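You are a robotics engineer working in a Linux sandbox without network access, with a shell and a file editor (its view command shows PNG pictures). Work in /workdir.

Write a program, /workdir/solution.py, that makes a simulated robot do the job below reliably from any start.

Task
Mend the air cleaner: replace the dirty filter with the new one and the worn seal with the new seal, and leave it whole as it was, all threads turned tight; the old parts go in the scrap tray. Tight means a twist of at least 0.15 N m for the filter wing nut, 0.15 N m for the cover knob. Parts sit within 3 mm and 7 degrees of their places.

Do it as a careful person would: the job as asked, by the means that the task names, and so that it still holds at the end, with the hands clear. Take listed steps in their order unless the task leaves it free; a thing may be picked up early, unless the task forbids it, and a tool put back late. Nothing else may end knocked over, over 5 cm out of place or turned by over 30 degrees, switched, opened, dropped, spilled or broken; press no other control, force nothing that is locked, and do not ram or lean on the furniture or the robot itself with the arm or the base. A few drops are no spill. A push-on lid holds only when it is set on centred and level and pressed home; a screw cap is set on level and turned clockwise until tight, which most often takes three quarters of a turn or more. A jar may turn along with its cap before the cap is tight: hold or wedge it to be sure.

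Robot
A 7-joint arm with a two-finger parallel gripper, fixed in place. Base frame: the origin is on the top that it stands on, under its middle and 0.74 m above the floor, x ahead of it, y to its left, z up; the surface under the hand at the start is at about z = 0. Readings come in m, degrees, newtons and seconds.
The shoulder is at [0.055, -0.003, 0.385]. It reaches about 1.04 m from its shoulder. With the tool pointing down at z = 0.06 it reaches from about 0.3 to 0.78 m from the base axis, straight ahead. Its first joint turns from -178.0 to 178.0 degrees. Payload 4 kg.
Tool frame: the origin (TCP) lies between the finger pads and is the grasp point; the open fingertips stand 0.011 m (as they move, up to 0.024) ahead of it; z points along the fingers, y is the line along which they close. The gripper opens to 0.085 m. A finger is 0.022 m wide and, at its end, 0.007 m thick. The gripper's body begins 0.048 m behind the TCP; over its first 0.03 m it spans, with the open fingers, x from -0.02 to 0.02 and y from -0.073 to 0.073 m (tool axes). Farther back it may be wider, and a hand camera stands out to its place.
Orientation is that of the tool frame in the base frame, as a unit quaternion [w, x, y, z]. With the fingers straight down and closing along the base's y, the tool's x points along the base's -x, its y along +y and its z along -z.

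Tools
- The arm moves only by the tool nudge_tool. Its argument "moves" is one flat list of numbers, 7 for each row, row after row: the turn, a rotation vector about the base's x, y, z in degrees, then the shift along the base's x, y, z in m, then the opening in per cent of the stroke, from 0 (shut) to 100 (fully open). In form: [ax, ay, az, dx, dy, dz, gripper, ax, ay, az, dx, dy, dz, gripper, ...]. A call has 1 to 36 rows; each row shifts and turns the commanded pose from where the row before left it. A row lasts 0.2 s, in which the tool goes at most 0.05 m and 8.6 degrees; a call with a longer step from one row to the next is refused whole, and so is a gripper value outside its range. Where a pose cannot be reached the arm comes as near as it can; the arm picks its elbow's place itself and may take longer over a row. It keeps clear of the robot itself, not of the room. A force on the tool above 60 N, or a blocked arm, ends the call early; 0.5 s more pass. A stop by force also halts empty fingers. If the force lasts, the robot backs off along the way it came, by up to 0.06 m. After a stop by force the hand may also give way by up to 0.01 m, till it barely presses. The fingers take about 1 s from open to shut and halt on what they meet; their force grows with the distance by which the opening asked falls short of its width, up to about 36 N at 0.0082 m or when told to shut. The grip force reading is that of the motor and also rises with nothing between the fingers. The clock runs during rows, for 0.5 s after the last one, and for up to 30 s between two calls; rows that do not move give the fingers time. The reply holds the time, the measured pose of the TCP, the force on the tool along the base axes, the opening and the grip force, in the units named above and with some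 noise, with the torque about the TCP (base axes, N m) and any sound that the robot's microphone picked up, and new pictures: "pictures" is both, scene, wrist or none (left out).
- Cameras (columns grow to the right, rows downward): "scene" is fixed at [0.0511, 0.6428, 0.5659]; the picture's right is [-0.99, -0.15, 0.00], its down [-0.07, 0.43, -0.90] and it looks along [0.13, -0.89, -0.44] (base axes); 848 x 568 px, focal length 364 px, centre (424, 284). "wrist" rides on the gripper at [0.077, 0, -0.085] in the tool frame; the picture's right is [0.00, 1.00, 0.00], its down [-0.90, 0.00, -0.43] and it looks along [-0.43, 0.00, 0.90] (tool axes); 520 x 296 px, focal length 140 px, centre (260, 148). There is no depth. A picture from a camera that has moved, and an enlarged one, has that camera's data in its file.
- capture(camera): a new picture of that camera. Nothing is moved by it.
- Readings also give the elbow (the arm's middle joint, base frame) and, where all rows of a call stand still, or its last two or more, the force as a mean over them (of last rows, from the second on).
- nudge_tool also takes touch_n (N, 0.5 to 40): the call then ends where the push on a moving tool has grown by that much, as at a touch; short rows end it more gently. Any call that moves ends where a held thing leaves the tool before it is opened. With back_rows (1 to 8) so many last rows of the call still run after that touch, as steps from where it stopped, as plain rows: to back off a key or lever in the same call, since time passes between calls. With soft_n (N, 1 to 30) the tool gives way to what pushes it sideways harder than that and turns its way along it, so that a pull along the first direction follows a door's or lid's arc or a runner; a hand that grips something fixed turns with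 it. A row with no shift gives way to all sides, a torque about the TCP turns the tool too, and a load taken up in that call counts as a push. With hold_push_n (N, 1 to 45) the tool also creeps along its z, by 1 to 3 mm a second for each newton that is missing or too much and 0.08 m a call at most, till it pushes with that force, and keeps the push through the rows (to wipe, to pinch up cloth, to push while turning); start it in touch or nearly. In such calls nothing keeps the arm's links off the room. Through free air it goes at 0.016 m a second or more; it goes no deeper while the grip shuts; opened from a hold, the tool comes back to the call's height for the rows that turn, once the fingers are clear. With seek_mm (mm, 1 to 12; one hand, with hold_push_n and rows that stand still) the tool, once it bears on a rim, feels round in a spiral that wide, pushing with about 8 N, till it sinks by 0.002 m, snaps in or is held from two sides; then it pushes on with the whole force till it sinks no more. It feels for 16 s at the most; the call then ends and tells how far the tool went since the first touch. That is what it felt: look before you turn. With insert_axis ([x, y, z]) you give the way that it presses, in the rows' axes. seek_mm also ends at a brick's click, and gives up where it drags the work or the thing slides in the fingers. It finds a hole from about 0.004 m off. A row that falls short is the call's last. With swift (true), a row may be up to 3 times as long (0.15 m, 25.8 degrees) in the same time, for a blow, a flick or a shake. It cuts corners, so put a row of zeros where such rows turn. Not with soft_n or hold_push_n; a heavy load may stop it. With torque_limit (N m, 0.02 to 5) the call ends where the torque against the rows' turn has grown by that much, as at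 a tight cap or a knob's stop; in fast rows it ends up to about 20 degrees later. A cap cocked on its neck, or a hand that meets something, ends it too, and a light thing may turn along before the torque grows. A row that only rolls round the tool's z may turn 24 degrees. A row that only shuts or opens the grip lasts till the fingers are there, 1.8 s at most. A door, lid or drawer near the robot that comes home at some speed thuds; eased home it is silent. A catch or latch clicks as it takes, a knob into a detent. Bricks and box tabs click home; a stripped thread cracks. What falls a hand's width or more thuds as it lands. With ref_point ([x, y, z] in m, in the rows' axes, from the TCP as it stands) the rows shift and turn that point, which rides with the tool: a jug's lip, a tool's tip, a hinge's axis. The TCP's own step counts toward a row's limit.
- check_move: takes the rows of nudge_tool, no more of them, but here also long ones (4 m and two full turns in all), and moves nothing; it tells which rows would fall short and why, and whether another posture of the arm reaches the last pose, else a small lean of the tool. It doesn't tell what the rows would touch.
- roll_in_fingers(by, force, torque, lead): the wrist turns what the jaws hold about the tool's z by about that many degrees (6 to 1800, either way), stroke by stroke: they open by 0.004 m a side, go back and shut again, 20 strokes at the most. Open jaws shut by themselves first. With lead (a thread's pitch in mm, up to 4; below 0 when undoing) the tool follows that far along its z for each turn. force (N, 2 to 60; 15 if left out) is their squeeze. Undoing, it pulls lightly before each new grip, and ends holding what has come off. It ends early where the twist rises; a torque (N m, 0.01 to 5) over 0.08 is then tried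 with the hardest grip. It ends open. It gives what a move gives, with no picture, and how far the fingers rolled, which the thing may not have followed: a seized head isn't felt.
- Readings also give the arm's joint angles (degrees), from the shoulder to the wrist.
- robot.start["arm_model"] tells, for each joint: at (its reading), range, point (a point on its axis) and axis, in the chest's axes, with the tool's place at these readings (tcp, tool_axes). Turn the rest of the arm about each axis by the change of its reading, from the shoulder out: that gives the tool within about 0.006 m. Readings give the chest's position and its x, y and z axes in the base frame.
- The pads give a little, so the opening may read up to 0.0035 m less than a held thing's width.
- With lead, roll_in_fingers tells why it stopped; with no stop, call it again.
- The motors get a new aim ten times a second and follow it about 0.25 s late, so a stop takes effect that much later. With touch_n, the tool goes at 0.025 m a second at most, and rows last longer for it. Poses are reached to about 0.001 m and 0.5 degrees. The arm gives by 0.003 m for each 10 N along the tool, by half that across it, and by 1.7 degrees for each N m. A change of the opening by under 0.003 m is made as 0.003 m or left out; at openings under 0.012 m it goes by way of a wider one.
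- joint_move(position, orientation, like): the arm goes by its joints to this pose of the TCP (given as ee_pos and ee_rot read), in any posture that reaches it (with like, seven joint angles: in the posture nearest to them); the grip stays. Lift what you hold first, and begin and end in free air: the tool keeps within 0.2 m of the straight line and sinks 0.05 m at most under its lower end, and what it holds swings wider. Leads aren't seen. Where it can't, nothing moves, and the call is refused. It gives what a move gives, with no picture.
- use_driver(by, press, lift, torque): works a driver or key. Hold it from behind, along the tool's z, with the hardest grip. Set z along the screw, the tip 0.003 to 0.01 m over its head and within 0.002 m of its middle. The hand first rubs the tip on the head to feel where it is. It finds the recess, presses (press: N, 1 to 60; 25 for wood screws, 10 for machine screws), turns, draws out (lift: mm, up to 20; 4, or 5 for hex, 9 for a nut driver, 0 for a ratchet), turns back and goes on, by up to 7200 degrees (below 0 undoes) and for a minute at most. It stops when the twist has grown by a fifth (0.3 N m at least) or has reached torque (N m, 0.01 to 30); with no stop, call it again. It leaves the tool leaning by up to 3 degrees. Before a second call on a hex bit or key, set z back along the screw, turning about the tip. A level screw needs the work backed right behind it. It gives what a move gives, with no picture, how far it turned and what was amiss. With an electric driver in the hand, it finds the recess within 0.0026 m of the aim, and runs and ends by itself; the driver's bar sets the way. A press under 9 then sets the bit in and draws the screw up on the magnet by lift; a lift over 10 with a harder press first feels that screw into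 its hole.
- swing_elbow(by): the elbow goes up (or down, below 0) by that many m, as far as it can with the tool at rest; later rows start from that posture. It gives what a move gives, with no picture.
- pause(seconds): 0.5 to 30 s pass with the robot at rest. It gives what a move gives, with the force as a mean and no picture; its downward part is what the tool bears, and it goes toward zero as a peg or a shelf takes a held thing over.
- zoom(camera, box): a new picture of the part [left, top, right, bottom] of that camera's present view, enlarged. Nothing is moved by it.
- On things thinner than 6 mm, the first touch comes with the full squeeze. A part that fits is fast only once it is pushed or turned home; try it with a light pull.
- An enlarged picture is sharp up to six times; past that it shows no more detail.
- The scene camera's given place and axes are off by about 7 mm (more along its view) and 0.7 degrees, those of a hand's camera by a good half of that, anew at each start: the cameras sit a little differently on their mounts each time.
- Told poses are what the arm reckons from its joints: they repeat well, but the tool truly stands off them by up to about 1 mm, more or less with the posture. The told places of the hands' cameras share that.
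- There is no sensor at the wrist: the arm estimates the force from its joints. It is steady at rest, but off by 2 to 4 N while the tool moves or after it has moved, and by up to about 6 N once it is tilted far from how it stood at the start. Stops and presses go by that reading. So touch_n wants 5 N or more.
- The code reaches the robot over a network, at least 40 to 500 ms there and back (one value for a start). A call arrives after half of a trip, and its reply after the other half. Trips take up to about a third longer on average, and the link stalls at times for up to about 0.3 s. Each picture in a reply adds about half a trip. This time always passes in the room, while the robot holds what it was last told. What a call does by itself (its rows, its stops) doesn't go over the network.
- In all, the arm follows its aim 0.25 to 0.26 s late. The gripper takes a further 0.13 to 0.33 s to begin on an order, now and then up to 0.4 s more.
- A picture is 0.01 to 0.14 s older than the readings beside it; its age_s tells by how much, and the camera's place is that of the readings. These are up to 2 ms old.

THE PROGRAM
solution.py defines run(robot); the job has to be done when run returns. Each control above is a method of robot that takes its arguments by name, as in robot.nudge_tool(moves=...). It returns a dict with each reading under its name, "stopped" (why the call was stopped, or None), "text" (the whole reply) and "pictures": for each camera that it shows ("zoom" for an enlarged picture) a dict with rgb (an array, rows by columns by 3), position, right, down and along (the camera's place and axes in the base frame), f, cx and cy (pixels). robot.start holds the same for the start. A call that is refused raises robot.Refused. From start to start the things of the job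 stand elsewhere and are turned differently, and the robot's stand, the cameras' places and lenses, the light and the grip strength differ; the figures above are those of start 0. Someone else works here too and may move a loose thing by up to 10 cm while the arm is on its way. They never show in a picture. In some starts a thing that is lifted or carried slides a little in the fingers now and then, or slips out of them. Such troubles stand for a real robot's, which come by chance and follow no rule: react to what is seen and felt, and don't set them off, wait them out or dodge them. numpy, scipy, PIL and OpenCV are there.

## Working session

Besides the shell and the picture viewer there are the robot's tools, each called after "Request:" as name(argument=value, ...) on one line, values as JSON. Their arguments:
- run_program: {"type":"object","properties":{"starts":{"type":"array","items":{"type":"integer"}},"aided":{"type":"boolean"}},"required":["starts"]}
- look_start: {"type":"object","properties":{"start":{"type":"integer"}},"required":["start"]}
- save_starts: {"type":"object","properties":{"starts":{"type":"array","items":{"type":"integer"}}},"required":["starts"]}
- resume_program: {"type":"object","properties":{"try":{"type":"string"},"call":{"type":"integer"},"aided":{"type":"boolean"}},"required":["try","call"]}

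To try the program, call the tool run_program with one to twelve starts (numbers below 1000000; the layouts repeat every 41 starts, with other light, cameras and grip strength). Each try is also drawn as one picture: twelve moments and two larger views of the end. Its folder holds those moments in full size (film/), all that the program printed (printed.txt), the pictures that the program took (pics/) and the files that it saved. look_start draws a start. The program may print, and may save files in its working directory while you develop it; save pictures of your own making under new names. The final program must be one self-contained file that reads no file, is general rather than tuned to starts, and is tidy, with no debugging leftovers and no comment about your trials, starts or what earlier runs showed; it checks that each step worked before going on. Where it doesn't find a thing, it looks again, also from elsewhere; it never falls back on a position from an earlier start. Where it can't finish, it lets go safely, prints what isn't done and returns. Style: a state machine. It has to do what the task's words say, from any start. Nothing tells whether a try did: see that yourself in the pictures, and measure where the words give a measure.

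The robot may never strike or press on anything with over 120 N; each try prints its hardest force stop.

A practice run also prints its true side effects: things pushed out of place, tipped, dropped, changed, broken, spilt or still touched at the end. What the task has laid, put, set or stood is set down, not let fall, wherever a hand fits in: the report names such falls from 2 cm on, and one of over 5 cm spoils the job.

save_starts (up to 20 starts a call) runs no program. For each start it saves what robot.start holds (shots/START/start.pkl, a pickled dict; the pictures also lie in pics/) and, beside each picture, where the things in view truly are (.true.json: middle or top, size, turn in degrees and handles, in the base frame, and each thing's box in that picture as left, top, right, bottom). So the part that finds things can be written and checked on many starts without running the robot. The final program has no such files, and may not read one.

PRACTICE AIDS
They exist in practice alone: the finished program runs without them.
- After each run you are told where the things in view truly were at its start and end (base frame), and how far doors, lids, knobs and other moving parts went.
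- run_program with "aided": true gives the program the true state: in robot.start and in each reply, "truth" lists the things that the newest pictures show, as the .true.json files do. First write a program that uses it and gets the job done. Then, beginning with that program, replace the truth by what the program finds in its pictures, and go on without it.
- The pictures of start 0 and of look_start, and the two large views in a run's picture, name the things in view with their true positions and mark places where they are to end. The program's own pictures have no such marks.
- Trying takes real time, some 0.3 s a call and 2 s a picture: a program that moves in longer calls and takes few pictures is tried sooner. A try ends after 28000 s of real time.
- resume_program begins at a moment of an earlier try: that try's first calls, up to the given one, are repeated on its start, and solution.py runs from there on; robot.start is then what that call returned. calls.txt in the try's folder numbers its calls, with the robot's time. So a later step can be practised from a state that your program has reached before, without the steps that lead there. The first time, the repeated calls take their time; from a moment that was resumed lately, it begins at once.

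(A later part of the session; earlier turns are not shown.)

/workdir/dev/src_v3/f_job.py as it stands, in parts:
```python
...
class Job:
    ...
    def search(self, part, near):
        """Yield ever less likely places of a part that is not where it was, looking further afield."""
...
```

```bash
cd /workdir && cat build.sh dev/wrap.py dev/off.py dev/ed.py lg.sh ov.sh dev/drops.py; ls runs | tail -30; nproc
```

```text
#!/bin/bash
# build.sh final | build.sh dev [resume-pickle]
cd /workdir
cat src/a_base.py src/b_parts.py src/c_vision.py src/d_bench.py src/e_arm.py src/f_job.py > solution.py
if [ "$1" != final ]; then cat dev/wrap.py >> solution.py; echo "RESUME = '$2'" >> solution.py; fi
python -m pyflakes solution.py 2>/dev/null | head; python -c "import ast;ast.parse(open('solution.py').read())"; wc -l solution.py


# ============================ development wrapper (not in the final program) ============================
import os, time, pickle, traceback
np.set_printoptions(precision=4, suppress=True, linewidth=220)
_LOG = open("log.txt", "w"); _S = dict(t=0, n=0, k=0, job=None, truth={})
def _log(*a):
    print("%6.1f #%d" % (_S["t"], _S["n"]), *a, file=_LOG, flush=True)
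_NAMES = {"knob": "cover knob", "cover": "air cleaner cover", "wing nut": "filter wing nut", "dirty filter": "dirty filter", "worn seal": "worn seal", "new seal": "new seal", "new filter": "new filter", "base": "air cleaner base"}
def _mm(p): return "[" + " ".join("%.1f" % (v * 1e3) for v in p) + "]"
class _Spy:
    def __init__(s, r):
        s.r = r; s.start = dict(r.start); s.Refused = r.Refused; _S["t"] = r.start.get("time", 0)
        if "wrist" not in s.start.get("pictures", {}): s.start["pictures"] = r.capture(camera="wrist")["pictures"]
    def __getattr__(s, name):
        def call(**k):
            _S["n"] += 1
            try: rep = (name == "nudge_tool" and _forced(s, k)) or getattr(s.r, name)(**k)
            except s.r.Refused as e:
                _S["n"] -= 0; _log("  REFUSED", name, e); raise
            _S["t"] = rep.get("time", _S["t"])
            for t in rep.get("truth", []): _S["truth"][t["name"]] = t
            if "ee_pos" in rep and name != "check_move" and name != "capture":
                w, *xyz = rep["ee_rot"]; P = Pose(np.array(rep["ee_pos"]), Rotation.from_quat([*xyz, w]).as_matrix())
                opts = {a: b for a, b in k.items() if a != "moves"}
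                extra = [a[:30] for a in rep if "reach" in a]
                _log("  .", name[:5], len(k.get("moves", [])) // 7, opts or "", _mm(P.p), "yaw %.1f lean %.1f" % (P.yaw, lean_of(P)),
                     "F", [round(f, 1) for f in rep["force"]], "T", rep["torque"][2], "w %.1f ff %.0f" % (rep["width"] * 1e3, rep["finger_force"]), "j3567", *[int(rep["joint angles"][k]) for k in (2, 4, 5, 6)],
                     (rep["stopped"] or "")[:110], *extra, rep.get("sound", ""), *[a + ":" + str(b)[:80] for a, b in rep.items() if "sound" in a or "heard" in a])
                if "seek_mm" in k or "left the tool" in (rep["stopped"] or ""): _log("   text", rep["text"][:900].replace("\n", " | "))
            elif name == "check_move" and "would fall short" in rep: _log("  . check", str(rep["would fall short"])[:160])
            return rep
        return call
def _shot(view, part, pose, text):
    im = view.rgb[..., ::-1].clip(0, 255).astype(np.uint8).copy()
    m = view.clear < .5; im[m] = im[m] // 2 + np.uint8([50, 0, 0])
    for u in view.project(pose.apply(outline(view, part, pose)[0])):
        cv2.circle(im, tuple(int(x) for x in np.clip((u - .5) * 16, -1e6, 1e6)), 12, (0, 255, 0), -1, cv2.LINE_AA, 4)
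    cv2.putText(im, text, (3, 14), 0, .45, (0, 255, 255), 1, cv2.LINE_AA)
    cv2.imwrite("m%04d_%d.jpg" % (_S["n"], _S["k"] % 10), im); _S["k"] += 1
_ms, _mh, _tm = measure_standing, measure_held, tray_match
def measure_standing(view, part, near, within):
    pose, sure = _ms(view, part, near, within); _dump("stand", view, part, near=near, within=within)
    txt = "%s %s d%s yaw %.0f sure %.2f" % (part.name, _mm(pose.p), _mm((pose.p - near)[:2]), pose.yaw, sure)
    t = _S["truth"].get(_NAMES[part.name])
    if t and "centre" in t: txt += " TRUE %s tilt %s" % (_mm(np.array(t["centre"]) - pose.p - UP * (part.height if part is not PAN else .137) / 2), t.get("tilt"))
    _log(" M", txt); _shot(view, part, pose, "#%d " % _S["n"] + txt); return pose, sure
def _dump(kind, view, part, **k):
    pickle.dump(dict(rgb=view.rgb.round().astype(np.uint8), clear=view.clear.astype(np.uint8), focal=view.focal, centre=view.centre, hand=(view.hand.p, view.hand.R), camera=(view.camera.p, view.camera.R), width=view.width, part=part.name,
        truth=_S["truth"].get(_NAMES[part.name]), **k), open("%s_%d_%d.pkl" % (kind, _S["n"], _S["k"] % 10), "wb"))
def measure_held(view, part, expected, fresh):
    pose, sure = _mh(view, part, expected, fresh); _dump("held", view, part, expected=(expected.p, expected.R), fresh=fresh)
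    txt = "held %s d%s pitch %.1f sure %.2f" % (part.name, _mm(pose.p - expected.p), np.degrees(np.cross(expected.R[:, 2], pose.R[:, 2])[1]), sure)
    t = _S["truth"].get(_NAMES[part.name])
    if t and "centre" in t: txt += " TRUE %s tilt %s" % (_mm(view.hand.inverse().apply(np.array(t["centre"])) - expected.apply(UP * part.height / 2)), t.get("tilt"))
    _log(" M", txt); _shot(view, part, view.hand @ pose, "#%d " % _S["n"] + txt); return pose, sure
_mf = measure_fallen
def measure_fallen(view, part, places, within):
    global measure_standing
    keep, measure_standing = measure_standing, _ms
    try: pose, sure = _mf(view, part, places, within)
    finally: measure_standing = keep
    mid = pose.apply(UP * part.height / 2)
    txt = "fallen %s mid %s tilt %.0f sure %.2f levels %s" % (part.name, _mm(mid), pose.tilt, sure, _mm([p[2] for p in places]))
    t = _S["truth"].get(_NAMES[part.name])
    if t and "centre" in t: txt += " TRUE %s tilt %s" % (_mm(np.array(t["centre"]) - mid), t.get("tilt"))
    _log(" M", txt); _shot(view, whole(part), pose, "#%d " % _S["n"] + txt)
    pickle.dump(dict(rgb=view.rgb.astype(np.float16), focal=view.focal, centre=view.centre, hand=(view.hand.p, view.hand.R), camera=(view.camera.p, view.camera.R), width=view.width, part=part.name, places=places, truth=t), open("fallen_%d.pkl" % _S["n"], "wb"))
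    return pose, sure
def tray_match(views, grid, last=None):
    pose, sc = _tm(views, grid, last); _log(" M tray", _mm(pose.p), "yaw %.0f score %.2f" % (pose.yaw, sc)); return pose, sc
def _hook(cls, name, after):
    f = getattr(cls, name)
    def g(self, *a, **k):
        r = f(self, *a, **k); after(self, r, *a, **k); return r
    setattr(cls, name, g)
def _likely(s, r, part, views, *a):
    grid, sc = r; sc = sc.copy(); out = []
    for _ in range(3):
        p, b = grid.best(sc); out.append("%s %.2f" % (_mm(p[:2]), b)); sc[grid.distance(p) < min(part.radius + 0.015, 0.04)] = -1
    t = _S["truth"].get(_NAMES[part.name], {})
    _log(" M spot", part.name, *out, "TRUE", t.get("centre"))
    if s.tray is not None: cv2.imwrite("s%04d.jpg" % _S["n"], views[0].rgb[..., ::-1].astype(np.uint8))
_hook(Bench, "likelihood", _likely)
_hook(Job, "calibrate", lambda s, r, *a: _log(" M seat", s.arm.seat.p, _mm(s.bench.stud)))
_hook(Bench, "chart_bare", lambda s, r, *a: _log(" M plate", s.plate_yaw, "TRUE", _S["truth"].get("air cleaner base", {}).get("yaw", 0) % 180))
_hook(Job, "let_go", lambda s, r, *a: _log(" M twist %.2f wound %.0f" % (r, s.wound)))
_hook(Job, "easiest", lambda s, r, o: _log(" P", _mm(r.p), "rel %.0f lean %.0f cost %.2f" % (wrap(r.yaw - bearing(r.p)), lean_of(r), min(c for c, h in o if h is r))))
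def _save(job, path):
    b = job.bench; f = lambda q: (q.p, q.R)
    pickle.dump(dict(stud=b.stud, plate_yaw=b.plate_yaw, tray=f(b.tray), loose={p.name: f(q) for p, q in b.loose.items()}, stack=[p.name for p in b.stack], seat=f(job.arm.seat),
        steps=[(p.name, g.name) for p, g in job.steps], n=_S["n"], opening=job.arm.opening, grip=job.grip and f(job.grip), held=job.held_width, wound=job.wound,
        last=job.last_place, aim=f(job.arm.aim), setbacks=job.setbacks, maps=_S.get("maps", os.path.abspath("maps.npz"))), open(path, "wb"))
def _load(robot, path):
    job = Job(_Spy(robot)); d = pickle.load(open(path, "rb")); P = {p.name: p for p, _ in STEPS}; b = job.bench
    _S["maps"] = os.path.dirname(path) + "/maps.npz" if os.path.exists(os.path.dirname(path) + "/maps.npz") else d["maps"]; m = np.load(_S["maps"])
    b.stud, b.plate_yaw, b.tray = d["stud"], d["plate_yaw"], Pose(*d["tray"]); b.loose = {P[n]: Pose(*v) for n, v in d["loose"].items()}
    b.stack = [P[n] for n in d["stack"]]; b.bare = m["bare"]; b.room = m["room"].astype(float); job.arm.seat = Pose(*d["seat"]); job.steps = [(P[p], Goal[g]) for p, g in d["steps"]]
    job.arm.opening, job.grip, job.held_width, job.wound, job.last_place, job.arm.aim = d["opening"], d["grip"] and Pose(*d["grip"]), d["held"], d["wound"], d["last"], Pose(*d["aim"])
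    _S["n"] = d["n"]; _S["job"] = job; return job
def _state(name):
    f = getattr(Job, name)
    def g(self):
        _log("STATE", name, self.part.name if self.steps else "", "cpu %.0f" % time.process_time()); _S["state"] = name; _S["k_state"] = 0
        if name == "choose":
            if "maps" not in _S and not os.path.exists("maps.npz"): np.savez_compressed("maps.npz", bare=self.bench.bare, room=self.bench.room.astype(np.float16))
            _save(self, "state_%d.pkl" % _S["n"])
        try: return f(self)
        except Exception as e:
            _log("SETBACK", name, type(e).__name__, str(e)[:200])
            print("SETBACK t%.0f #%d" % (_S["t"], _S["n"]), name, self.part.name if self.steps else "", "-", str(e).replace("stopped in row", "r")[:44])
            if not isinstance(e, Setback): _log(traceback.format_exc())
            if _S["truth"] and self.steps and name != "recover":
                self.arm.robot.capture(camera="scene"); t = _S["truth"].get(_NAMES[self.part.name], {})
                _log("   truth", t.get("centre"), t.get("tilt"), t.get("foot_top_z"), "stud", self.bench.stud)
            raise
    setattr(Job, name, g)
for _s in State:
    if _s is not State.DONE: _state(_s.name.lower())
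def run(robot):
    if RESUME: job = _load(robot, RESUME); Job.survey = lambda s: State.CHOOSE
    else: job = _S["job"] = Job(_Spy(robot))
    if NDROPS: random_drops(robot, *NDROPS)
    _report(job)
def _report(job):
    import io
    buf = io.StringIO()
    try:
        with contextlib.redirect_stdout(buf): job.run()
    except Exception: print(traceback.format_exc()[-600:])
    lines = buf.getvalue().splitlines(); sb = [l for l in lines if l.startswith("SETBACK")]
    print("\n".join([l[8:] for l in sb[:6]] + ([] if len(sb) <= 6 else ["... %d setbacks" % len(sb)]) + [l for l in lines if l.startswith("Not done")][:1] + lines[-1:]))
Part.__repr__ = lambda s: s.name
NDROPS = ()
DROPS = []   # (part name, goal name, state, nth moving call with a load in that state, row)
def _forced(s, k):
    job = _S["job"]
    if not DROPS or job is None or job.grip is None or not job.steps or len(k["moves"]) < 21: return None
    for d in DROPS:
        if d[:3] == (job.part.name, job.goal.name, _S["state"]):
            _S["k_state"] += 1
            if _S["k_state"] < d[3]: return None
            DROPS.remove(d); rows = np.array(k["moves"]).reshape(-1, 7); r = min(d[4], len(rows) - 2); rows = rows[:r + 4]; shut = rows[0, 6]
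            rows[r:, 6] = min(100, (job.held_width + 0.015) / STROKE * 100)
            s.r.nudge_tool(moves=rows.ravel().tolist()); rep = dict(s.r.nudge_tool(moves=[0] * 6 + [shut])); _S["n"] += 1
            rep["stopped"] = "FORCED DROP: the held thing left the tool"; return rep
def random_drops(robot, count, salt=0, only=None):
    rng = np.random.default_rng(int(robot.start["pictures"]["scene"]["rgb"].sum()) + salt)
    pool = []
    for part, goal in STEPS:
        if only and part.name not in only: continue
        pool += [(part.name, goal.name, "fit", rng.integers(1, 5), rng.integers(1, 14))] if goal is Goal.STUD else [
            (part.name, goal.name, "set_down", rng.integers(1, 4), rng.integers(1, 14)) if rng.random() < .7 else (part.name, goal.name, "lift_off", 2, rng.integers(8, 26))]
    for k in rng.permutation(len(pool))[:count]: DROPS.append(pool[k])
import sys, os, types, pickle, numpy as np
os.chdir("/tmp"); sys.path.insert(0, "/workdir")
import importlib.util
src = "".join(open("/workdir/src/%s.py" % n).read() for n in ("a_base", "b_parts", "c_vision", "d_bench", "e_arm", "f_job")) + open("/workdir/dev/wrap.py").read()
S = types.ModuleType("S"); sys.modules["S"] = S; exec(compile(src, "S", "exec"), S.__dict__)
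def job_at(run, n, start=2):
    class R:
        Refused = type("Refused", (Exception,), {})
        start = pickle.load(open("/workdir/shots/2/start.pkl", "rb"))
    return S._load(R(), f"/workdir/runs/{run}/state_{n}.pkl")
def view_of(d):
    v = S.View(dict(rgb=d["rgb"].astype(np.float32), f=d["focal"], cx=d["centre"][0], cy=d["centre"][1], right=d["camera"][1][:, 0], down=d["camera"][1][:, 1], along=d["camera"][1][:, 2], position=d["camera"][0]))
    v.rgb = d["rgb"].astype(np.float32); v.hand, v.width = S.Pose(*d["hand"]), d["width"]
    v.reseat(v.hand.inverse() @ S.Pose(*d["camera"]))
    if "clear" in d: v.clear = d["clear"].astype(np.float32)
    return v
PARTS = {p.name: p for p in [p for p, _ in S.STEPS] + [S.PAN]}
def sub(path, old, new, count=1):
    s = open(path).read()
    assert s.count(old) >= 1, (path, old)
    assert count != 1 or s.count(old) == 1, (path, old, s.count(old))
    open(path, "w").write(s.replace(old, new))
A, P, V, B, R, J = ("/workdir/src/%s.py" % n for n in ("a_base", "b_parts", "c_vision", "d_bench", "e_arm", "f_job"))
#!/bin/bash
# lg.sh run from to
awk -v a=$2 -v b=$3 '{n=substr($2,2)+0; if(n>=a && n<=b) print}' /workdir/runs/$1/log.txt | sed -e 's/stopped in row/row/; s/the force on the tool changed by as much as was asked.*/TOUCH/; s/out of reach, approached as fa/oor/; s/  */ /g; s/touch_n/tn/' | sed -e 's/ \. nudge/ n/; s/j3567/j/; s/torque_limit/tl/; s/the torque grew.*/TORQUE/' | cut -c1-170
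#!/bin/bash
# ov.sh run from to : states, measurements and setbacks only
./lg.sh $1 $2 $3 | grep -E "STATE|SETBACK| M |truth|REFUSED" | grep -v "STATE choose\|STATE recover\|M base" | sed -e 's/ cpu [0-9]*//; s/^ *[0-9.]* #/#/; s/STATE //; s/the held thing left the tool.*/LEFT/' | cut -c1-${4:-125}
import sys, re, glob, numpy as np
for run in sys.argv[1:]:
  for f in sorted(glob.glob("/workdir/runs/%s*/log.txt" % run)):
    L = open(f).read().splitlines(); part = None; grip_t = 0
    for i, l in enumerate(L):
        m = re.search(r"STATE (\w+) (.*) cpu", l)
        if m: st, part = m.groups()
        if " . nudge 1 " in l and not re.search(r"ff [012] ", l): grip_t = float(l.split()[0])
        if "SETBACK" in l and "left the tool" in l:
            prev = [k for k in L[:i] if " . nudge" in k][-1]; p = np.array(re.search(r"\[(\S+) (\S+) (\S+)\] yaw", prev).groups(), float)
            nxt = [re.search(r"TRUE \[(0\.\d+|-0\.\d+|\d\.\d+), (\S+), (\S+)\]", k) for k in L[i:i + 60] if "M spot" in k]
            tl = [re.search(r"TRUE .* tilt (\d+)", k) for k in L[i:i + 160] if "M fallen" in k]
            q = np.array(nxt[0].groups(), float) * 1e3 if nxt and nxt[0] else None
            print(f.split("/")[-2][4:], l.split()[1], "F" if "FORCED" in l else "real", st, part, "dt %.0f" % (float(l.split()[0]) - grip_t), "z %.0f" % p[2], "went %.0f z %.0f" % (np.hypot(*(q - p)[:2]), q[2]) if q is not None else "-", "tilt", tl[0].group(1) if tl and tl[0] else "-")
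040_start3
040_start31
040_start36
040_start6
040_start8
041_start6
042_start12
042_start13
042_start16
042_start18
042_start19
042_start21
042_start22
042_start36
042_start6
042_start8
043_start18
044_start12
045_start1
045_start23
045_start24
045_start27
045_start29
045_start33
045_start34
045_start35
045_start37
045_start39
045_start4
045_start40
2
```

```bash
cd /workdir && python dev/drops.py 03 04 | awk '{print}' | sort -k3,3 -k5,6 | cut -c1-110
```

```text
Traceback (most recent call last):
  File "/workdir/dev/drops.py", line 14, in <module>
    print(f.split("/")[-2][4:], l.split()[1], "F" if "FORCED" in l else "real", st, part, "dt %.0f" % (float(l.split()[0]) - grip_t), "z %.0f" % p[2], "went %.0f z %.0f" % (np.hypot(*(q - p)[:2]), q[2]) if q is not None else "-", "tilt", tl[0].group(1) if tl and tl[0] else "-")
                                                                                ^^
NameError: name 'st' is not defined. Did you mean: 'set'?
```

View /workdir/start0/pics/000_scene.png

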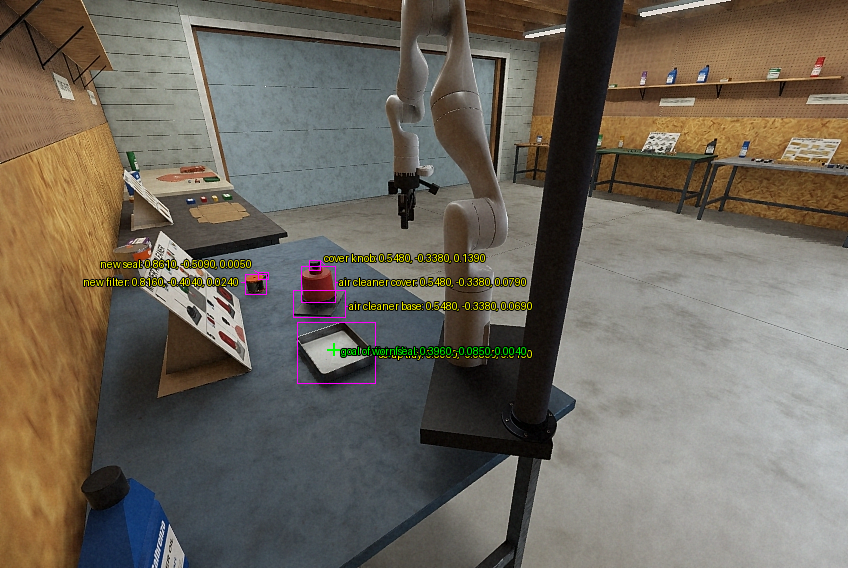

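```bash
cd /workdir && sed -i 's/part = None; grip_t = 0/part = st = None; grip_t = 0/' dev/drops.py && python dev/drops.py 03 04 | sort -k3,3 -k5,6 | cut -c1-110; cat layouts.txt | head -50 | cut -c1-200
```

```text
start1 #127 F set_down cover dt 15 z 274 went 88 z 96 tilt 29
start24 #129 F set_down cover dt 13 z 275 - tilt -
start24 #526 F fit cover dt 12 z 273 went 4 z 83 tilt 4
start27 #157 F set_down cover dt 15 z 274 went 183 z 52 tilt 149
start29 #125 F set_down cover dt 19 z 274 went 1794 z -693 tilt 92
start35 #445 F fit cover dt 17 z 250 went 157 z 12 tilt 180
start37 #120 F lift_off cover dt 11 z 274 - tilt -
start40 #471 F fit cover dt 13 z 274 went 6 z 79 tilt 0
start4 #327 F lift_off dirty filter dt 10 z 219 - tilt 154
start23 #98 F set_down knob dt 15 z 196 went 147 z 12 tilt 180
start27 #93 F lift_off knob dt 12 z 197 went 154 z 13 tilt 68
start29 #96 F set_down knob dt 14 z 197 went 39 z 12 tilt 180
start35 #94 F set_down knob dt 20 z 197 went 0 z 176 tilt 0
start37 #635 F fit knob dt 14 z 197 went 112 z 13 tilt 67
start39 #102 F set_down knob dt 21 z 196 went 1403 z -727 tilt 69
start4 #101 F set_down knob dt 20 z 90 went 55 z 12 tilt 180
start40 #100 F set_down knob dt 25 z 72 went 0 z 176 tilt 0
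start1 #361 F fit new filter dt 16 z 195 - tilt 0
start33 #475 F fit new filter dt 13 z 218 went 144 z 24 tilt 180
start23 #401 F fit new seal dt 18 z 202 went 212 z 5 tilt 28
start24 #320 F fit new seal dt 14 z 202 went 287 z 5 tilt 31
start37 #379 F fit new seal dt 9 z 202 went 35 z 5 tilt 0
start40 #292 F fit new seal dt 8 z 202 went 4 z 5 tilt 0
start1 #395 F fit wing nut dt 11 z 191 went 90 z 9 tilt 0
start33 #196 F set_down wing nut dt 20 z 189 went 328 z 7 tilt 131
start34 #201 F set_down wing nut dt 15 z 191 went 86 z 15 tilt 131
start4 #282 F lift_off wing nut dt 12 z 191 - tilt 154
start23 #334 F set_down worn seal dt 19 z 282 went 54 z 5 tilt 0
start33 #350 F set_down worn seal dt 13 z 242 went 397 z 5 tilt 0
start35 #250 F lift_off worn seal dt 10 z 157 - tilt -
start10 #124 real None None dt 15 z 274 - tilt -
start15 #291 real None None dt 69 z 26 - tilt -
start4 #130 real None None dt 19 z 274 - tilt -
start18 #129 real set_down cover dt 17 z 274 went 65 z 49 tilt 0
start3 #122 real lift_off cover dt 4 z 169 - tilt -
start33 #119 real set_down cover dt 14 z 274 went 22 z 49 tilt 0
start40 #531 real rescue cover dt 2 z 75 went 348 z 79 tilt 0
start40 #559 real rescue cover dt 2 z 71 went 368 z 79 tilt 0
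start4 #125 real lay_aside knob dt 10 z 198 went 156 z 13 tilt 65
start22 #315 real fit new filter dt 5 z 202 went 1 z 24 tilt 0
start33 #672 real fit new seal dt 4 z 118 went 5 z 5 tilt 0
start34 #229 real lay_aside new seal dt 5 z 99 went 7 z 5 tilt 0
start36 #414 real lay_aside new seal dt 12 z 202 went 135 z 5 tilt 0
start37 #304 real pick_up new seal dt 1 z 36 went 6 z 5 tilt 0
start37 #352 real pick_up new seal dt 0 z 27 went 5 z 5 tilt 0
start37 #399 real rescue new seal dt 0 z 25 went 0 z 5 tilt 0
start8 #561 real rescue wing nut dt 2 z 45 went 3 z 7 tilt 131
start8 #734 real rescue wing nut dt 2 z 43 went 1 z 7 tilt 131
start8 #783 real rescue wing nut dt 2 z 45 went 2 z 7 tilt 131
start12 #262 real lift_off worn seal dt 2 z 69 - tilt 0
start12 #280 real lift_off worn seal dt 2 z 71 went 272 z 5 tilt 0
start21 #256 real lift_off worn seal dt 3 z 70 - tilt 13
start4 #381 real set_down worn seal dt 20 z 219 went 323 z 14 tilt 154
0 ee [0.2675, -0.426, 0.2664] [0.0, 0.0, 1.0, 0.0] cam [0.0511 0.6428 0.5659] 364.4 (568, 848, 3) 139.6 (296, 520, 3) sh [0.06, 0.0, -0.1283] [0.0, 0.0, 0.3847]
     air cleaner base [0.548, -0.338, 0.069] [0.16, 0.12, 0.137] -85.0 [0.0, 0.137]
     new seal [0.861, -0.509, 0.005] [0.046, 0.046, 0.01] -123.0 [0.0, 0.01]
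     new filter [0.816, -0.404, 0.024] [0.058, 0.058, 0.048] -158.0 [0.0, 0.048]
     air cleaner cover [0.548, -0.338, 0.079] [0.099, 0.099, 0.098] -85.0 [0.03, 0.128]
     cover knob [0.548, -0.338, 0.139] [0.03, 0.03, 0.023] -85.0 [0.128, 0.151]
     scrap tray [0.396, -0.085, 0.015] [0.19, 0.14, 0.03] -45.0 [0.0, 0.03]
1 ee [0.4965, -0.221, 0.324] [0.0, 0.0, 1.0, 0.0] cam [ 0.0509 -0.6461  0.7224] 388.7 (568, 848, 3) 139.6 (296, 520, 3) sh [0.06, 0.0, -0.1283] [0.0001, 0.0002, 0.3848]
     air cleaner base [0.221, -0.435, 0.069] [0.16, 0.12, 0.137] -58.0 [0.0, 0.137]
     new seal [0.338, -0.714, 0.005] [0.046, 0.046, 0.01] -31.0 [0.0, 0.01]
     new filter [0.206, -0.607, 0.024] [0.058, 0.058, 0.048] -58.0 [0.0, 0.048]
     air cleaner cover [0.221, -0.435, 0.079] [0.099, 0.099, 0.098] -58.0 [0.03, 0.128]
     cover knob [0.221, -0.435, 0.139] [0.03, 0.03, 0.023] -58.0 [0.128, 0.151]
     air cleaner leaflet [0.5, -0.52, 0.133] [0.42, 0.193, 0.265] -94.0 [0.0, 0.265]
     scrap tray [0.22, -0.19, 0.015] [0.19, 0.14, 0.03] -90.0 [0.0, 0.03]
2 ee [0.2855, -0.3606, 0.3556] [0.0, 0.0, 1.0, 0.0] cam [ 0.402  -0.4958  0.7227] 375.6 (568, 848, 3) 139.6 (296, 520, 3) sh [0.06, 0.0, -0.1283] [0.0002, -0.0001, 0.3847]
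     air cleaner base [0.502, -0.225, 0.069] [0.16, 0.12, 0.137] -67.0 [0.0, 0.137]
     new seal [0.677, -0.317, 0.005] [0.046, 0.046, 0.01] -108.0 [0.0, 0.01]
     new filter [0.561, -0.43, 0.024] [0.058, 0.058, 0.048] -93.0 [0.0, 0.048]
     air cleaner cover [0.502, -0.225, 0.079] [0.099, 0.099, 0.098] -67.0 [0.03, 0.128]
     cover knob [0.502, -0.225, 0.139] [0.03, 0.03, 0.023] -67.0 [0.128, 0.151]
3 ee [-0.1781, 0.424, 0.3103] [0.0, 0.0, 1.0, 0.0] cam [0.0477 0.6456 0.5631] 284.2 (568, 848, 3) 139.6 (296, 520, 3) sh [0.06, 0.0, -0.1283] [-0.0002, 0.0001, 0.3847]
     air cleaner base [0.133, 0.45, 0.069] [0.16, 0.12, 0.137] 68.0 [0.0, 0.137]
     new seal [0.262, 0.546, 0.005] [0.046, 0.046, 0.01] 151.0 [0.0, 0.01]
     new filter [0.367, 0.345, 0.024] [0.058, 0.058, 0.048] -76.0 [0.0, 0.048]
     air cleaner cover [0.133, 0.45, 0.079] [0.099, 0.099, 0.098] 68.0 [0.03, 0.128]
     cover knob [0.133, 0.45, 0.139] [0.03, 0.03, 0.023] 68.0 [0.128, 0.151]
     scrap tray [0.014, 0.255, 0.015] [0.19, 0.14, 0.03] 45.0 [0.0, 0.03]
     air cleaner leaflet [0.062, 0.709, 0.133] [0.42, 0.193, 0.265] 35.0 [0.0, 0.265]
     oil bottle [-0.534, 0.272, 0.109] [0.1, 0.058, 0.218] 33.0 [0.0, 0.218]
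4 ee [0.1483, -0.4349, 0.3296] [0.0, 0.0, 1.0, 0.0] cam [0.0549 0.4945 0.5659] 316.3 (568, 848, 3) 139.6 (296, 520, 3) sh [0.06, 0.0, -0.1283] [-0.0001, 0.0001, 0.3849]
     air cleaner base [0.444, -0.382, 0.069] [0.16, 0.12, 0.137] -59.0 [0.0, 0.137]
     new seal [0.772, -0.266, 0.005] [0.046, 0.046, 0.01] -94.0 [0.0, 0.01]
     new filter [0.681, -0.307, 0.024] [0.058, 0.058, 0.048] -34.0 [0.0, 0.048]
     air cleaner cover [0.444, -0.382, 0.079] [0.099, 0.099, 0.098] -59.0 [0.03, 0.128]
     cover knob [0.444, -0.382, 0.139] [0.03, 0.03, 0.023] -59.0 [0.128, 0.151]
5 ee [0.5094, -0.1403, 0.3244] [0.0, -0.001, 1.0, 0.001] cam [ 0.2208 -0.6439  0.564 ] 295.5 (568, 848, 3) 139.6 (296, 520, 3) sh [0.06, 0.0, -0.1283] [0.0, -0.0, 0.3847]
     air cleaner base [0.544, -0.29, 0.069] [0.16, 0.12, 0.137] -39.0 [0.0, 0.137]
     new seal [0.444, -0.429, 0.005] [0.046, 0.046, 0.01] -160.0 [0.0, 0.01]
     new filter [0.585, -0.565, 0.024] [0.058, 0.058, 0.048] 162.0 [0.0, 0.048]
     air cleaner cover [0.544, -0.29, 0.079] [0.099, 0.099, 0.098] -39.0 [0.03, 0.128]
     cover knob [0.544, -0.29, 0.139] [0.03, 0.03, 0.023] -39.0 [0.128, 0.151]
     air cleaner leaflet [0.718, -0.111, 0.133] [0.42, 0.193, 0.265] -65.0 [0.0, 0.265]
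     scrap tray [0.361, -0.12, 0.015] [0.19, 0.14, 0.03] -45.0 [0.0, 0.03]
6 ee [0.1781, -0.4284, 0.3011] [0.0, 0.0, 1.0, 0.0] cam [0.0507 0.4928 0.5659] 352.3 (568, 848, 3) 139.6 (296, 520, 3) sh [0.06, 0.0, -0.1283] [-0.0001, -0.0002, 0.3847]
     air cleaner base [0.464, -0.322, 0.069] [0.16, 0.12, 0.137] -28.0 [0.0, 0.137]
     new seal [0.86, -0.451, 0.005] [0.046, 0.046, 0.01] -123.0 [0.0, 0.01]
     new filter [0.639, -0.482, 0.024] [0.058, 0.058, 0.048] -158.0 [0.0, 0.048]
     air cleaner cover [0.464, -0.322, 0.079] [0.099, 0.099, 0.098] -28.0 [0.03, 0.128]
     cover knob [0.464, -0.322, 0.139] [0.03, 0.03, 0.023] -28.0 [0.128, 0.151]
```

```bash
cd /workdir && cat > /tmp/mv.py <<'E'
import re,glob,numpy as np
n=0
for f in sorted(glob.glob("/workdir/runs/0*/log.txt")):
    L=open(f).read().splitlines()
    if len(L)<500: continue
    n+=1
    out=[]
    for key in ("base","tray"):
        P=[(l.split()[1],np.array(re.search(r"\[(\S+) (\S+)",l).groups(),float)) for l in L if " M %s ["%key in l and float(re.search(r"(?:sure|score) (\S+)",l).group(1))>.55]
        for (a,p),(b,q) in zip(P,P[1:]):
            if np.hypot(*(p-q))>(8 if key=="base" else 20): out.append("%s %s %.0f"%(key,b,np.hypot(*(p-q))))
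    out+=[l.split()[1]+" "+l.split("Setback")[1][:40] for l in L if "SETBACK" in l and "not where it was" in l and "Setback" in l]
    if out: print(f.split("/")[-2],out)
print(n)
E
python /tmp/mv.py | cut -c1-260; ./lg.sh 042_start13 95 135 | cut -c1-140
```

```text
025_start15 ['#275  the worn seal is not where it was set d']
025_start5 ['#272  the worn seal is not where it was set d']
039_start15 ['#270  the worn seal is not where it was set d']
040_start25 ['#241  the wing nut is not where it was set do']
040_start31 ['#305  the new seal is not where it was']
040_start36 ['#263  the wing nut is not where it was set do', '#342  the new seal is not where it was', '#364  the new seal is not where it was', '#385  the new seal is not where it was', '#477  the new filter is not where it was', '#644  the new filter is not
040_start6 ['#725  the wing nut is not where it was']
045_start35 ['#500  the knob is not where it was']
045_start40 ['#746  the knob is not where it was']
40
 218.0 #95 n 3 [328.4 -320.6 196.5] yaw -50.1 lean 0.1 F [2.5, 0.2, -1.1] T 0.22 w 29.6 ff 43 j 4 -3 40 3 
 218.0 #97 P [370.6 -369.5 31.3] rel -0 lean 0 cost 0.00
 220.5 #98 n 6 [370.7 -369.3 196.1] yaw -50.1 lean 0.1 F [1.3, 0.6, -1.2] T 0.28 w 29.6 ff 42 j 4 -4 46 3 
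 224.2 #99 n 15 [370.8 -369.4 70.6] yaw -50.1 lean 0.1 F [1.7, -0.5, -1.7] T 0.35 w 29.6 ff 43 j 3 -5 30 5 
 225.6 #100 n 3 [370.9 -369.6 71.1] yaw -50.1 lean 0.2 F [1.9, -0.3, -1.7] T 0.35 w 29.6 ff 42 j 3 -5 30 5 
 225.6 #101 M held knob d[0.0 -0.2 -0.2] pitch 0.0 sure 0.42 TRUE [0.3 -0.5 0.3] tilt 0
 227.3 #102 n 3 [370.6 -369.3 61.8] yaw -50.1 lean 0.2 F [1.8, 0.0, -1.0] T 0.3 w 29.6 ff 42 j 3 -5 28 5 
 229.8 #103 n 9 {'tn': 6} [370.9 -369.6 35.2] yaw -50.1 lean 0.1 F [1.5, 0.5, -1.0] T 0.31 w 29.6 ff 43 j 3 -6 26 5 
 232.4 #104 n 8 {'tn': 5} [370.8 -369.5 31.9] yaw -50.1 lean 0.1 F [3.3, -1.7, -0.7] T 0.46 w 29.6 ff 43 j 3 -6 25 5 row 8: TOUCH
 233.7 #105 n 1 [370.9 -369.6 31.8] yaw -50.1 lean 0.2 F [3.0, -2.0, -1.1] T 0.46 w 44.0 ff 0 j 3 -6 25 5 
 235.6 #106 n 6 [370.6 -369.5 97.0] yaw -50.1 lean 0.1 F [2.8, 0.0, -1.2] T 0.27 w 44.0 ff 0 j 4 -5 33 4 
 235.6 #106 STATE check knob cpu 5
 235.6 #107 M knob [370.8 -368.7 0.0] d[0.8 1.3] yaw -4 sure 0.95 TRUE [0.2 -1.3 0.5] tilt 0
 235.6 #107 STATE choose knob cpu 6
 235.6 #107 STATE choose cover cpu 6
 235.6 #107 STATE lift_off cover cpu 6
 237.3 #108 n 1 [370.4 -369.5 96.7] yaw -50.1 lean -0.0 F [2.9, 0.0, -1.3] T 0.28 w 60.0 ff 0 j 4 -5 33 4 
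 237.3 #109 P [425.9 -226.7 184.0] rel 0 lean 0 cost 0.00
 239.3 #110 n 5 [370.8 -369.5 184.3] yaw -50.1 lean 0.1 F [3.6, -0.8, -2.0] T 0.04 w 60.0 ff 0 j 5 -4 45 3 
 241.5 #111 n 7 [425.3 -226.3 184.5] yaw -31.8 lean 0.2 F [2.1, 0.9, -0.8] T 0.25 w 60.0 ff 0 j 1 0 39 0 
 242.8 #112 n 3 [426.2 -226.9 183.8] yaw -31.9 lean -0.2 F [2.5, -0.6, -1.3] T 0.31 w 60.0 ff 0 j 1 -1 39 0 
 242.8 #113 M cover [481.4 -260.5 30.0] d[-0.2 0.2] yaw -2 sure 0.98 TRUE [-0.4 -0.5 0.0] tilt 0
 242.8 #113 M cover [481.3 -260.5 30.0] d[-0.0 0.0] yaw -1 sure 0.98 TRUE [-0.3 -0.5 0.0] tilt 0
 242.8 #114 P [481.4 -260.5 138.8] rel 0 lean 0 cost 0.00
 245.4 #115 n 4 [481.2 -260.7 183.4] yaw -31.9 lean -0.3 F [1.0, 0.7, -1.3] T 0.26 w 60.0 ff 0 j 1 -1 47 1 
 247.1 #116 n 5 [481.4 -260.8 158.3] yaw -31.9 lean -0.3 F [2.6, 0.2, 0.6] T 0.24 w 60.0 ff 0 j 1 -1 43 1 
 249.1 #117 n 6 {'tn': 6} [481.9 -260.8 138.1] yaw -31.9 lean -0.3 F [2.2, 1.0, -0.4] T 0.37 w 60.0 ff 0 j 1 -1 40 1 
 250.8 #118 n 1 [482.0 -261.1 138.9] yaw -31.9 lean -0.2 F [3.0, 0.3, -0.2] T 0.28 w 39.7 ff 43 j 1 -1 40 1 
 253.3 #119 n 9 {'tn': 8} [481.2 -261.1 150.6] yaw -31.9 lean -0.2 F [2.6, -0.5, -2.3] T 0.15 w 39.7 ff 43 j 1 -1 42 1 
 259.5 #120 n 27 {'tn': 10} [481.4 -260.4 273.7] yaw -31.9 lean -0.2 F [2.6, 0.6, -2.3] T 0.12 w 39.7 ff 43 j 2 -1 60 1 
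 259.5 #121 M held cover d[-0.0 0.1 -0.3] pitch -0.0 sure 0.66 TRUE [0.2 0.7 -0.1] tilt 0
 259.5 #121 STATE set_down cover cpu 6
 259.5 #122 P [199.6 -198.9 273.6] rel 0 lean 0 cost 0.00
 264.6 #123 n 18 [199.6 -198.8 272.9] yaw -54.9 lean -0.4 F [3.0, -0.3, -1.5] T 0.13 w 39.7 ff 43 j 11 -1 45 1 
 264.6 #125 P [250.1 -269.9 108.6] rel -0 lean 0 cost 0.00
 267.4 #126 n 7 [250.1 -270.3 272.9] yaw -54.9 lean -0.1 F [2.0, 0.8, -1.4] T 0.34 w 39.7 ff 43 j 12 -3 47 4 
 271.1 #127 n 15 [250.3 -270.4 147.8] yaw -54.9 lean -0.1 F [0.6, -1.1, -1.5] T 0.33 w 39.7 ff 43 j 6 -8 22 8 
 272.4 #128 n 3 [250.3 -270.2 148.4] yaw -54.9 lean 0.0 F [0.6, -0.9, -2.0] T 0.3 w 39.7 ff 43 j 6 -8 22 8 
 272.4 #129 M held cover d[0.0 0.0 -0.0] pitch -0.0 sure 0.67 TRUE [-0.3 -0.0 0.8] tilt 0
 274.3 #130 n 4 [250.2 -270.0 138.0] yaw -54.9 lean -0.1 F [2.3, -0.5, -1.6] T 0.28 w 39.7 ff 43 j 5 -8 20 9 
 276.9 #131 n 9 {'tn': 6} [250.0 -269.7 113.0] yaw -54.9 lean -0.1 F [1.6, -0.3, -0.6] T 0.49 w 39.7 ff 43 j 4 -9 15 9 
 279.2 #132 n 8 {'tn': 5} [250.4 -270.2 109.0] yaw -54.9 lean 0.1 F [2.6, -0.4, 2.3] T 0.31 w 39.7 ff 43 j 4 -9 15 9 
 280.9 #133 n 1 [250.3 -270.1 109.0] yaw -54.9 lean 0.1 F [3.0, -0.8, -1.6] T 0.22 w 53.6 ff 0 j 4 -9 14 9 
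 282.8 #134 n 6 [250.2 -270.4 169.7] yaw -54.9 lean 0.1 F [2.4, -0.7, -2.4] T 0.16 w 53.6 ff 0 j 7 -7 26 8 
 282.8 #134 STATE check cover cpu 7
 282.8 #135 M cover [250.0 -269.4 0.0] d[-0.0 0.6] yaw -0 sure 0.95 TRUE [0.0 -0.6 0.0] tilt 0
 282.8 #135 STATE choose cover cpu 7
 282.8 #135 STATE choose wing nut cpu 7
 282.8 #135 STATE unscrew wing nut cpu 7
```

```bash
cd /workdir && ./lg.sh 045_start37 299 305 | cut -c1-150; echo; ./lg.sh 045_start37 346 353 | cut -c1-150; echo; grep -n "REFUSED" -B6 runs/045_start33/log.txt | cut -c1-200 | head -12; echo; grep -n "SETBACK recover" -B8 -A8 runs/045_start40/log.txt | cut -c1-170 | head -24
```

```text
 595.5 #299 n 3 [660.0 -472.6 84.5] yaw -38.4 lean 30.1 F [-1.9, -2.2, -3.4] T 0.21 w 70.7 ff 0 j 6 -15 17 11 
 595.5 #300 M new seal [666.0 -476.0 0.0] d[2.1 -1.0] yaw -6 sure 0.74 TRUE [0.0 -0.0 0.0] tilt 0
 597.8 #301 n 7 [662.5 -473.0 42.3] yaw -38.4 lean 30.1 F [-3.2, -2.9, -1.3] T 0.5 w 70.7 ff 0 j 5 -15 14 12 
 599.6 #302 n 6 {'tn': 6} [662.7 -472.9 26.3] yaw -38.4 lean 30.1 F [1.7, -1.8, -1.9] T 0.12 w 70.7 ff 0 j 4 -15 13 12 
 601.1 #303 n 1 [662.5 -472.8 26.8] yaw -38.4 lean 30.1 F [1.1, -1.4, -0.9] T 0.12 w 40.1 ff 26 j 4 -15 13 12 
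 602.3 #304 n 5 [662.3 -472.4 36.2] yaw -38.4 lean 30.1 F [-3.1, -0.7, -1.6] T 0.25 w 42.8 ff 0 j 5 -15 13 12 row 3: the held thing left the tool; the
 602.3 #304 text time: 602.3 | ee_pos: [0.6623, -0.4724, 0.0362] | ee_rot: [0.085, 0.912, -0.318, 0.245] | force: [-3.1, -0.7, -1.6] | torque: [-0.09,
 602.3 #304 SETBACK pick_up Setback row 3: the held thing left the tool; the commanded pose is now the measured one
 602.3 #305 truth [0.667, -0.476, 0.005] 0 [0.0, 0.01] stud [ 0.4029 -0.2704 0. ]
 602.3 #305 STATE recover new seal cpu 16

 678.2 #346 n 6 [663.0 -473.7 184.3] yaw -38.4 lean 30.0 F [-0.5, -1.7, -1.2] T 0.13 w 70.7 ff 0 j -20 33 30 -22 
 681.5 #347 n 13 [663.1 -473.7 84.7] yaw -38.2 lean 30.0 F [-2.0, -0.8, -2.8] T 0.42 w 70.7 ff 0 j -14 34 20 -25 
 681.5 #348 M new seal [666.4 -476.0 0.0] d[-0.4 0.5] yaw -6 sure 0.77 TRUE [0.6 0.0 0.0] tilt 0
 683.7 #349 n 7 [662.5 -473.2 42.3] yaw -38.2 lean 30.0 F [-2.3, -1.1, -1.6] T 0.24 w 70.7 ff 0 j -11 34 16 -26 
 685.6 #350 n 6 {'tn': 6} [662.2 -473.1 26.3] yaw -38.3 lean 30.0 F [-1.6, -1.3, -1.8] T 0.32 w 70.7 ff 0 j -11 34 15 -26 
 688.0 #351 n 1 [662.1 -473.2 26.7] yaw -38.2 lean 30.0 F [-1.2, -1.2, -1.8] T 0.3 w 44.5 ff 3 j -11 34 15 -26 row 1: the held thing left the tool; th
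 688.0 #351 text time: 688.0 | ee_pos: [0.6621, -0.4732, 0.0267] | ee_rot: [0.086, 0.913, -0.316, 0.244] | force: [-1.2, -1.2, -1.8] | mean force: [-1
 689.7 #352 n 1 [662.1 -473.2 27.0] yaw -38.3 lean 30.0 F [-1.3, -1.0, -1.5] T 0.29 w 42.8 ff 6 j -11 34 15 -26 row 1: the held thing left the tool; t
 689.7 #352 text time: 689.7 | ee_pos: [0.6621, -0.4732, 0.027] | ee_rot: [0.086, 0.913, -0.317, 0.244] | force: [-1.3, -1.0, -1.5] | mean force: [-1.
 689.7 #352 SETBACK pick_up Setback row 1: the held thing left the tool; the commanded pose is now the measured one
 689.7 #353 truth [0.667, -0.477, 0.005] 0 [0.0, 0.01] stud [ 0.4029 -0.2704 0. ]
 689.7 #353 STATE recover new seal cpu 18

312- 612.7 #283 STATE find wing nut cpu 18
313- 612.7 #284  P [314.2 -366.8 320.0] rel -0 lean 0 cost 0.00
314- 614.2 #285   . nudge 3  [348.9 -402.5 188.1] yaw -85.3 lean 55.1 F [-0.3, 0.5, 0.6] T 0.02 w 37.1 ff 0 j3567 5 -55 -50 -1  
315- 617.4 #286   . nudge 10  [339.8 -217.0 232.7] yaw -93.9 lean 0.2 F [-0.1, -0.7, -0.6] T 0.14 w 37.1 ff 0 j3567 -37 -157 -44 100  
316- 619.7 #287   . nudge 8  [313.7 -367.4 320.7] yaw -55.3 lean 0.2 F [1.2, 0.5, -1.4] T 0.1 w 37.1 ff 0 j3567 -57 -148 -70 151  
317- 621.3 #288   . nudge 5  [316.2 -369.7 420.3] yaw -55.4 lean 0.3 F [0.2, -0.6, -1.0] T 0.0 w 37.1 ff 0 j3567 -68 -148 -87 152  
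318: 621.3 #289   REFUSED joint_move it found no way there; nothing moved

648-1177.1 #558   . nudge 1  [143.3 -169.2 64.3] yaw 47.5 lean 29.7 F [1.4, -1.8, 8.4] T 0.29 w 55.5 ff 11 j3567 -18 -9 15 150  
649-1178.7 #559   . nudge 13 {'touch_n': 10} [143.0 -169.8 71.3] yaw 47.3 lean 29.8 F [2.2, -0.7, 0.7] T 0.33 w 29.1 ff 2 j3567 -19 -9 16 150 stopped in row 5: the held t
650-1178.7 #559    text time: 1178.7 | ee_pos: [0.143, -0.1698, 0.0713] | ee_rot: [-0.103, 0.885, 0.388, 0.236] | force: [2.2, -0.7, 0.7] | torque: [-0.15, -0.05, 0.33] |
651-1178.7 #559 SETBACK rescue Setback stopped in row 5: the held thing left the tool; the commanded pose is now the measured one
652-1178.7 #560    truth [0.496, -0.275, 0.079] 0 [0.03, 0.128] stud [ 0.4957 -0.2756  0.    ]
653-1178.7 #560 STATE recover cover cpu 27
654-1181.4 #561   . nudge 1  [142.9 -170.0 71.2] yaw 47.4 lean 29.8 F [1.4, -1.3, -0.8] T 0.38 w 70.5 ff 0 j3567 -19 -9 16 150  
655-1182.8 #562   . nudge 8  [143.0 -169.8 99.0] yaw 47.4 lean 29.8 F [1.4, -0.8, -1.4] T 0.25 w 70.5 ff 0 j3567 -20 -9 20 149  out of reach, approached as fa 
656:1182.8 #562 SETBACK recover Setback out of reach, approached as far as the arm can
657-1182.8 #562 STATE recover cover cpu 27
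658-1183.9 #563   . nudge 1  [143.0 -169.7 98.7] yaw 47.4 lean 29.8 F [1.4, -0.8, -1.4] T 0.26 w 70.5 ff 0 j3567 -20 -9 20 149  
659-1186.2 #564   . nudge 7  [143.0 -170.1 182.4] yaw 47.2 lean 29.7 F [1.9, -0.3, -1.2] T 0.32 w 70.5 ff 0 j3567 -25 -11 38 146  
660-1186.2 #564 STATE choose cover cpu 27
661-1186.2 #564 STATE find cover cpu 27
662-1186.2 #565  P [113.3 -165.8 320.0] rel -42 lean 0 cost 0.13
663-1188.9 #566   . nudge 7  [143.2 -169.3 342.4] yaw 47.3 lean 29.7 F [2.1, -1.8, -1.3] T 0.33 w 70.5 ff 0 j3567 -27 -16 75 146  
664-1191.1 #567   . nudge 7  [73.3 -246.7 341.9] yaw 54.6 lean -0.1 F [2.2, 0.0, 1.1] T 0.17 w 70.5 ff 0 j3567 -27 -1 60 144  
```

```bash
cd /workdir && cat > /tmp/fs.py <<'E'
import re,glob,numpy as np,collections
D=collections.defaultdict(lambda:([],[]))
for f in sorted(glob.glob("/workdir/runs/04*/log.txt")):
    for l in open(f):
        m=re.search(r"M fallen (.*) mid .* tilt (\d+) sure (\S+) .*TRUE \[(\S+) (\S+) (\S+)\] tilt (\S+)",l)
        if m:
            e=np.array(m.groups()[3:6],float)
            D[m.group(1)][int(np.hypot(*e[:2])>8)].append(float(m.group(3)))
for k,(a,b) in D.items(): print(k,"true",sorted(a),"\n    false",sorted(x for x in b if x>.25))
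E
python /tmp/fs.py
```

```text
new seal true [0.61, 0.63, 0.66, 0.67, 0.67, 0.7, 0.7, 0.7, 0.71, 0.71, 0.72, 0.72, 0.72, 0.73, 0.74, 0.74, 0.75, 0.75, 0.76, 0.77, 0.79, 0.79, 0.81, 0.82, 0.82, 0.86, 0.87, 0.87, 0.89, 0.89, 0.91] 
    false [0.73]
wing nut true [0.42, 0.46, 0.46, 0.47, 0.47, 0.49, 0.49, 0.51, 0.51, 0.52, 0.52, 0.55, 0.55, 0.55, 0.57, 0.62, 0.65, 0.65, 0.66, 0.66, 0.69, 0.69, 0.7, 0.7, 0.7, 0.72, 0.72, 0.74, 0.74, 0.74, 0.75, 0.76, 0.77, 0.77, 0.77, 0.78, 0.78, 0.79, 0.79, 0.79, 0.81, 0.83, 0.83, 0.86, 0.87] 
    false [0.29]
new filter true [0.0, 0.46, 0.47, 0.56, 0.61, 0.84, 0.87, 0.87, 0.87, 0.88, 0.88, 0.88, 0.88, 0.89, 0.89, 0.89, 0.89, 0.89, 0.9, 0.91, 0.92, 0.92, 0.94, 0.96, 0.98, 0.99, 0.99] 
    false []
worn seal true [0.71, 0.76, 0.76, 0.78] 
    false [0.39, 0.41, 0.48]
cover true [0.0, 0.13, 0.17, 0.18, 0.92, 0.95, 0.97, 0.98, 0.99, 0.99, 0.99] 
    false [0.26, 0.26, 0.27, 0.3, 0.44, 0.47, 0.53, 0.53, 0.55, 0.55, 0.59, 0.64, 0.66, 0.68, 0.72, 0.98]
knob true [0.5, 0.5, 0.51, 0.52, 0.52, 0.53, 0.54, 0.54, 0.58, 0.59, 0.59, 0.6, 0.64, 0.69, 0.69, 0.71, 0.75, 0.76, 0.77, 0.77, 0.77, 0.78, 0.78, 0.79, 0.8, 0.8, 0.82, 0.82, 0.85, 0.94] 
    false [0.26, 0.26, 0.27, 0.27, 0.27, 0.28, 0.28, 0.28, 0.28, 0.28, 0.29, 0.29, 0.3, 0.3, 0.3, 0.31, 0.31, 0.31, 0.32, 0.32, 0.32, 0.33, 0.33, 0.33, 0.34, 0.34, 0.34, 0.35, 0.35, 0.35, 0.36, 0.36, 0.37, 0.37, 0.37, 0.38, 0.38, 0.38, 0.38, 0.38, 0.39, 0.4, 0.4, 0.4, 0.41, 0.41, 0.42, 0.42, 0.43, 0.46, 0.62, 0.7, 0.8]
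```

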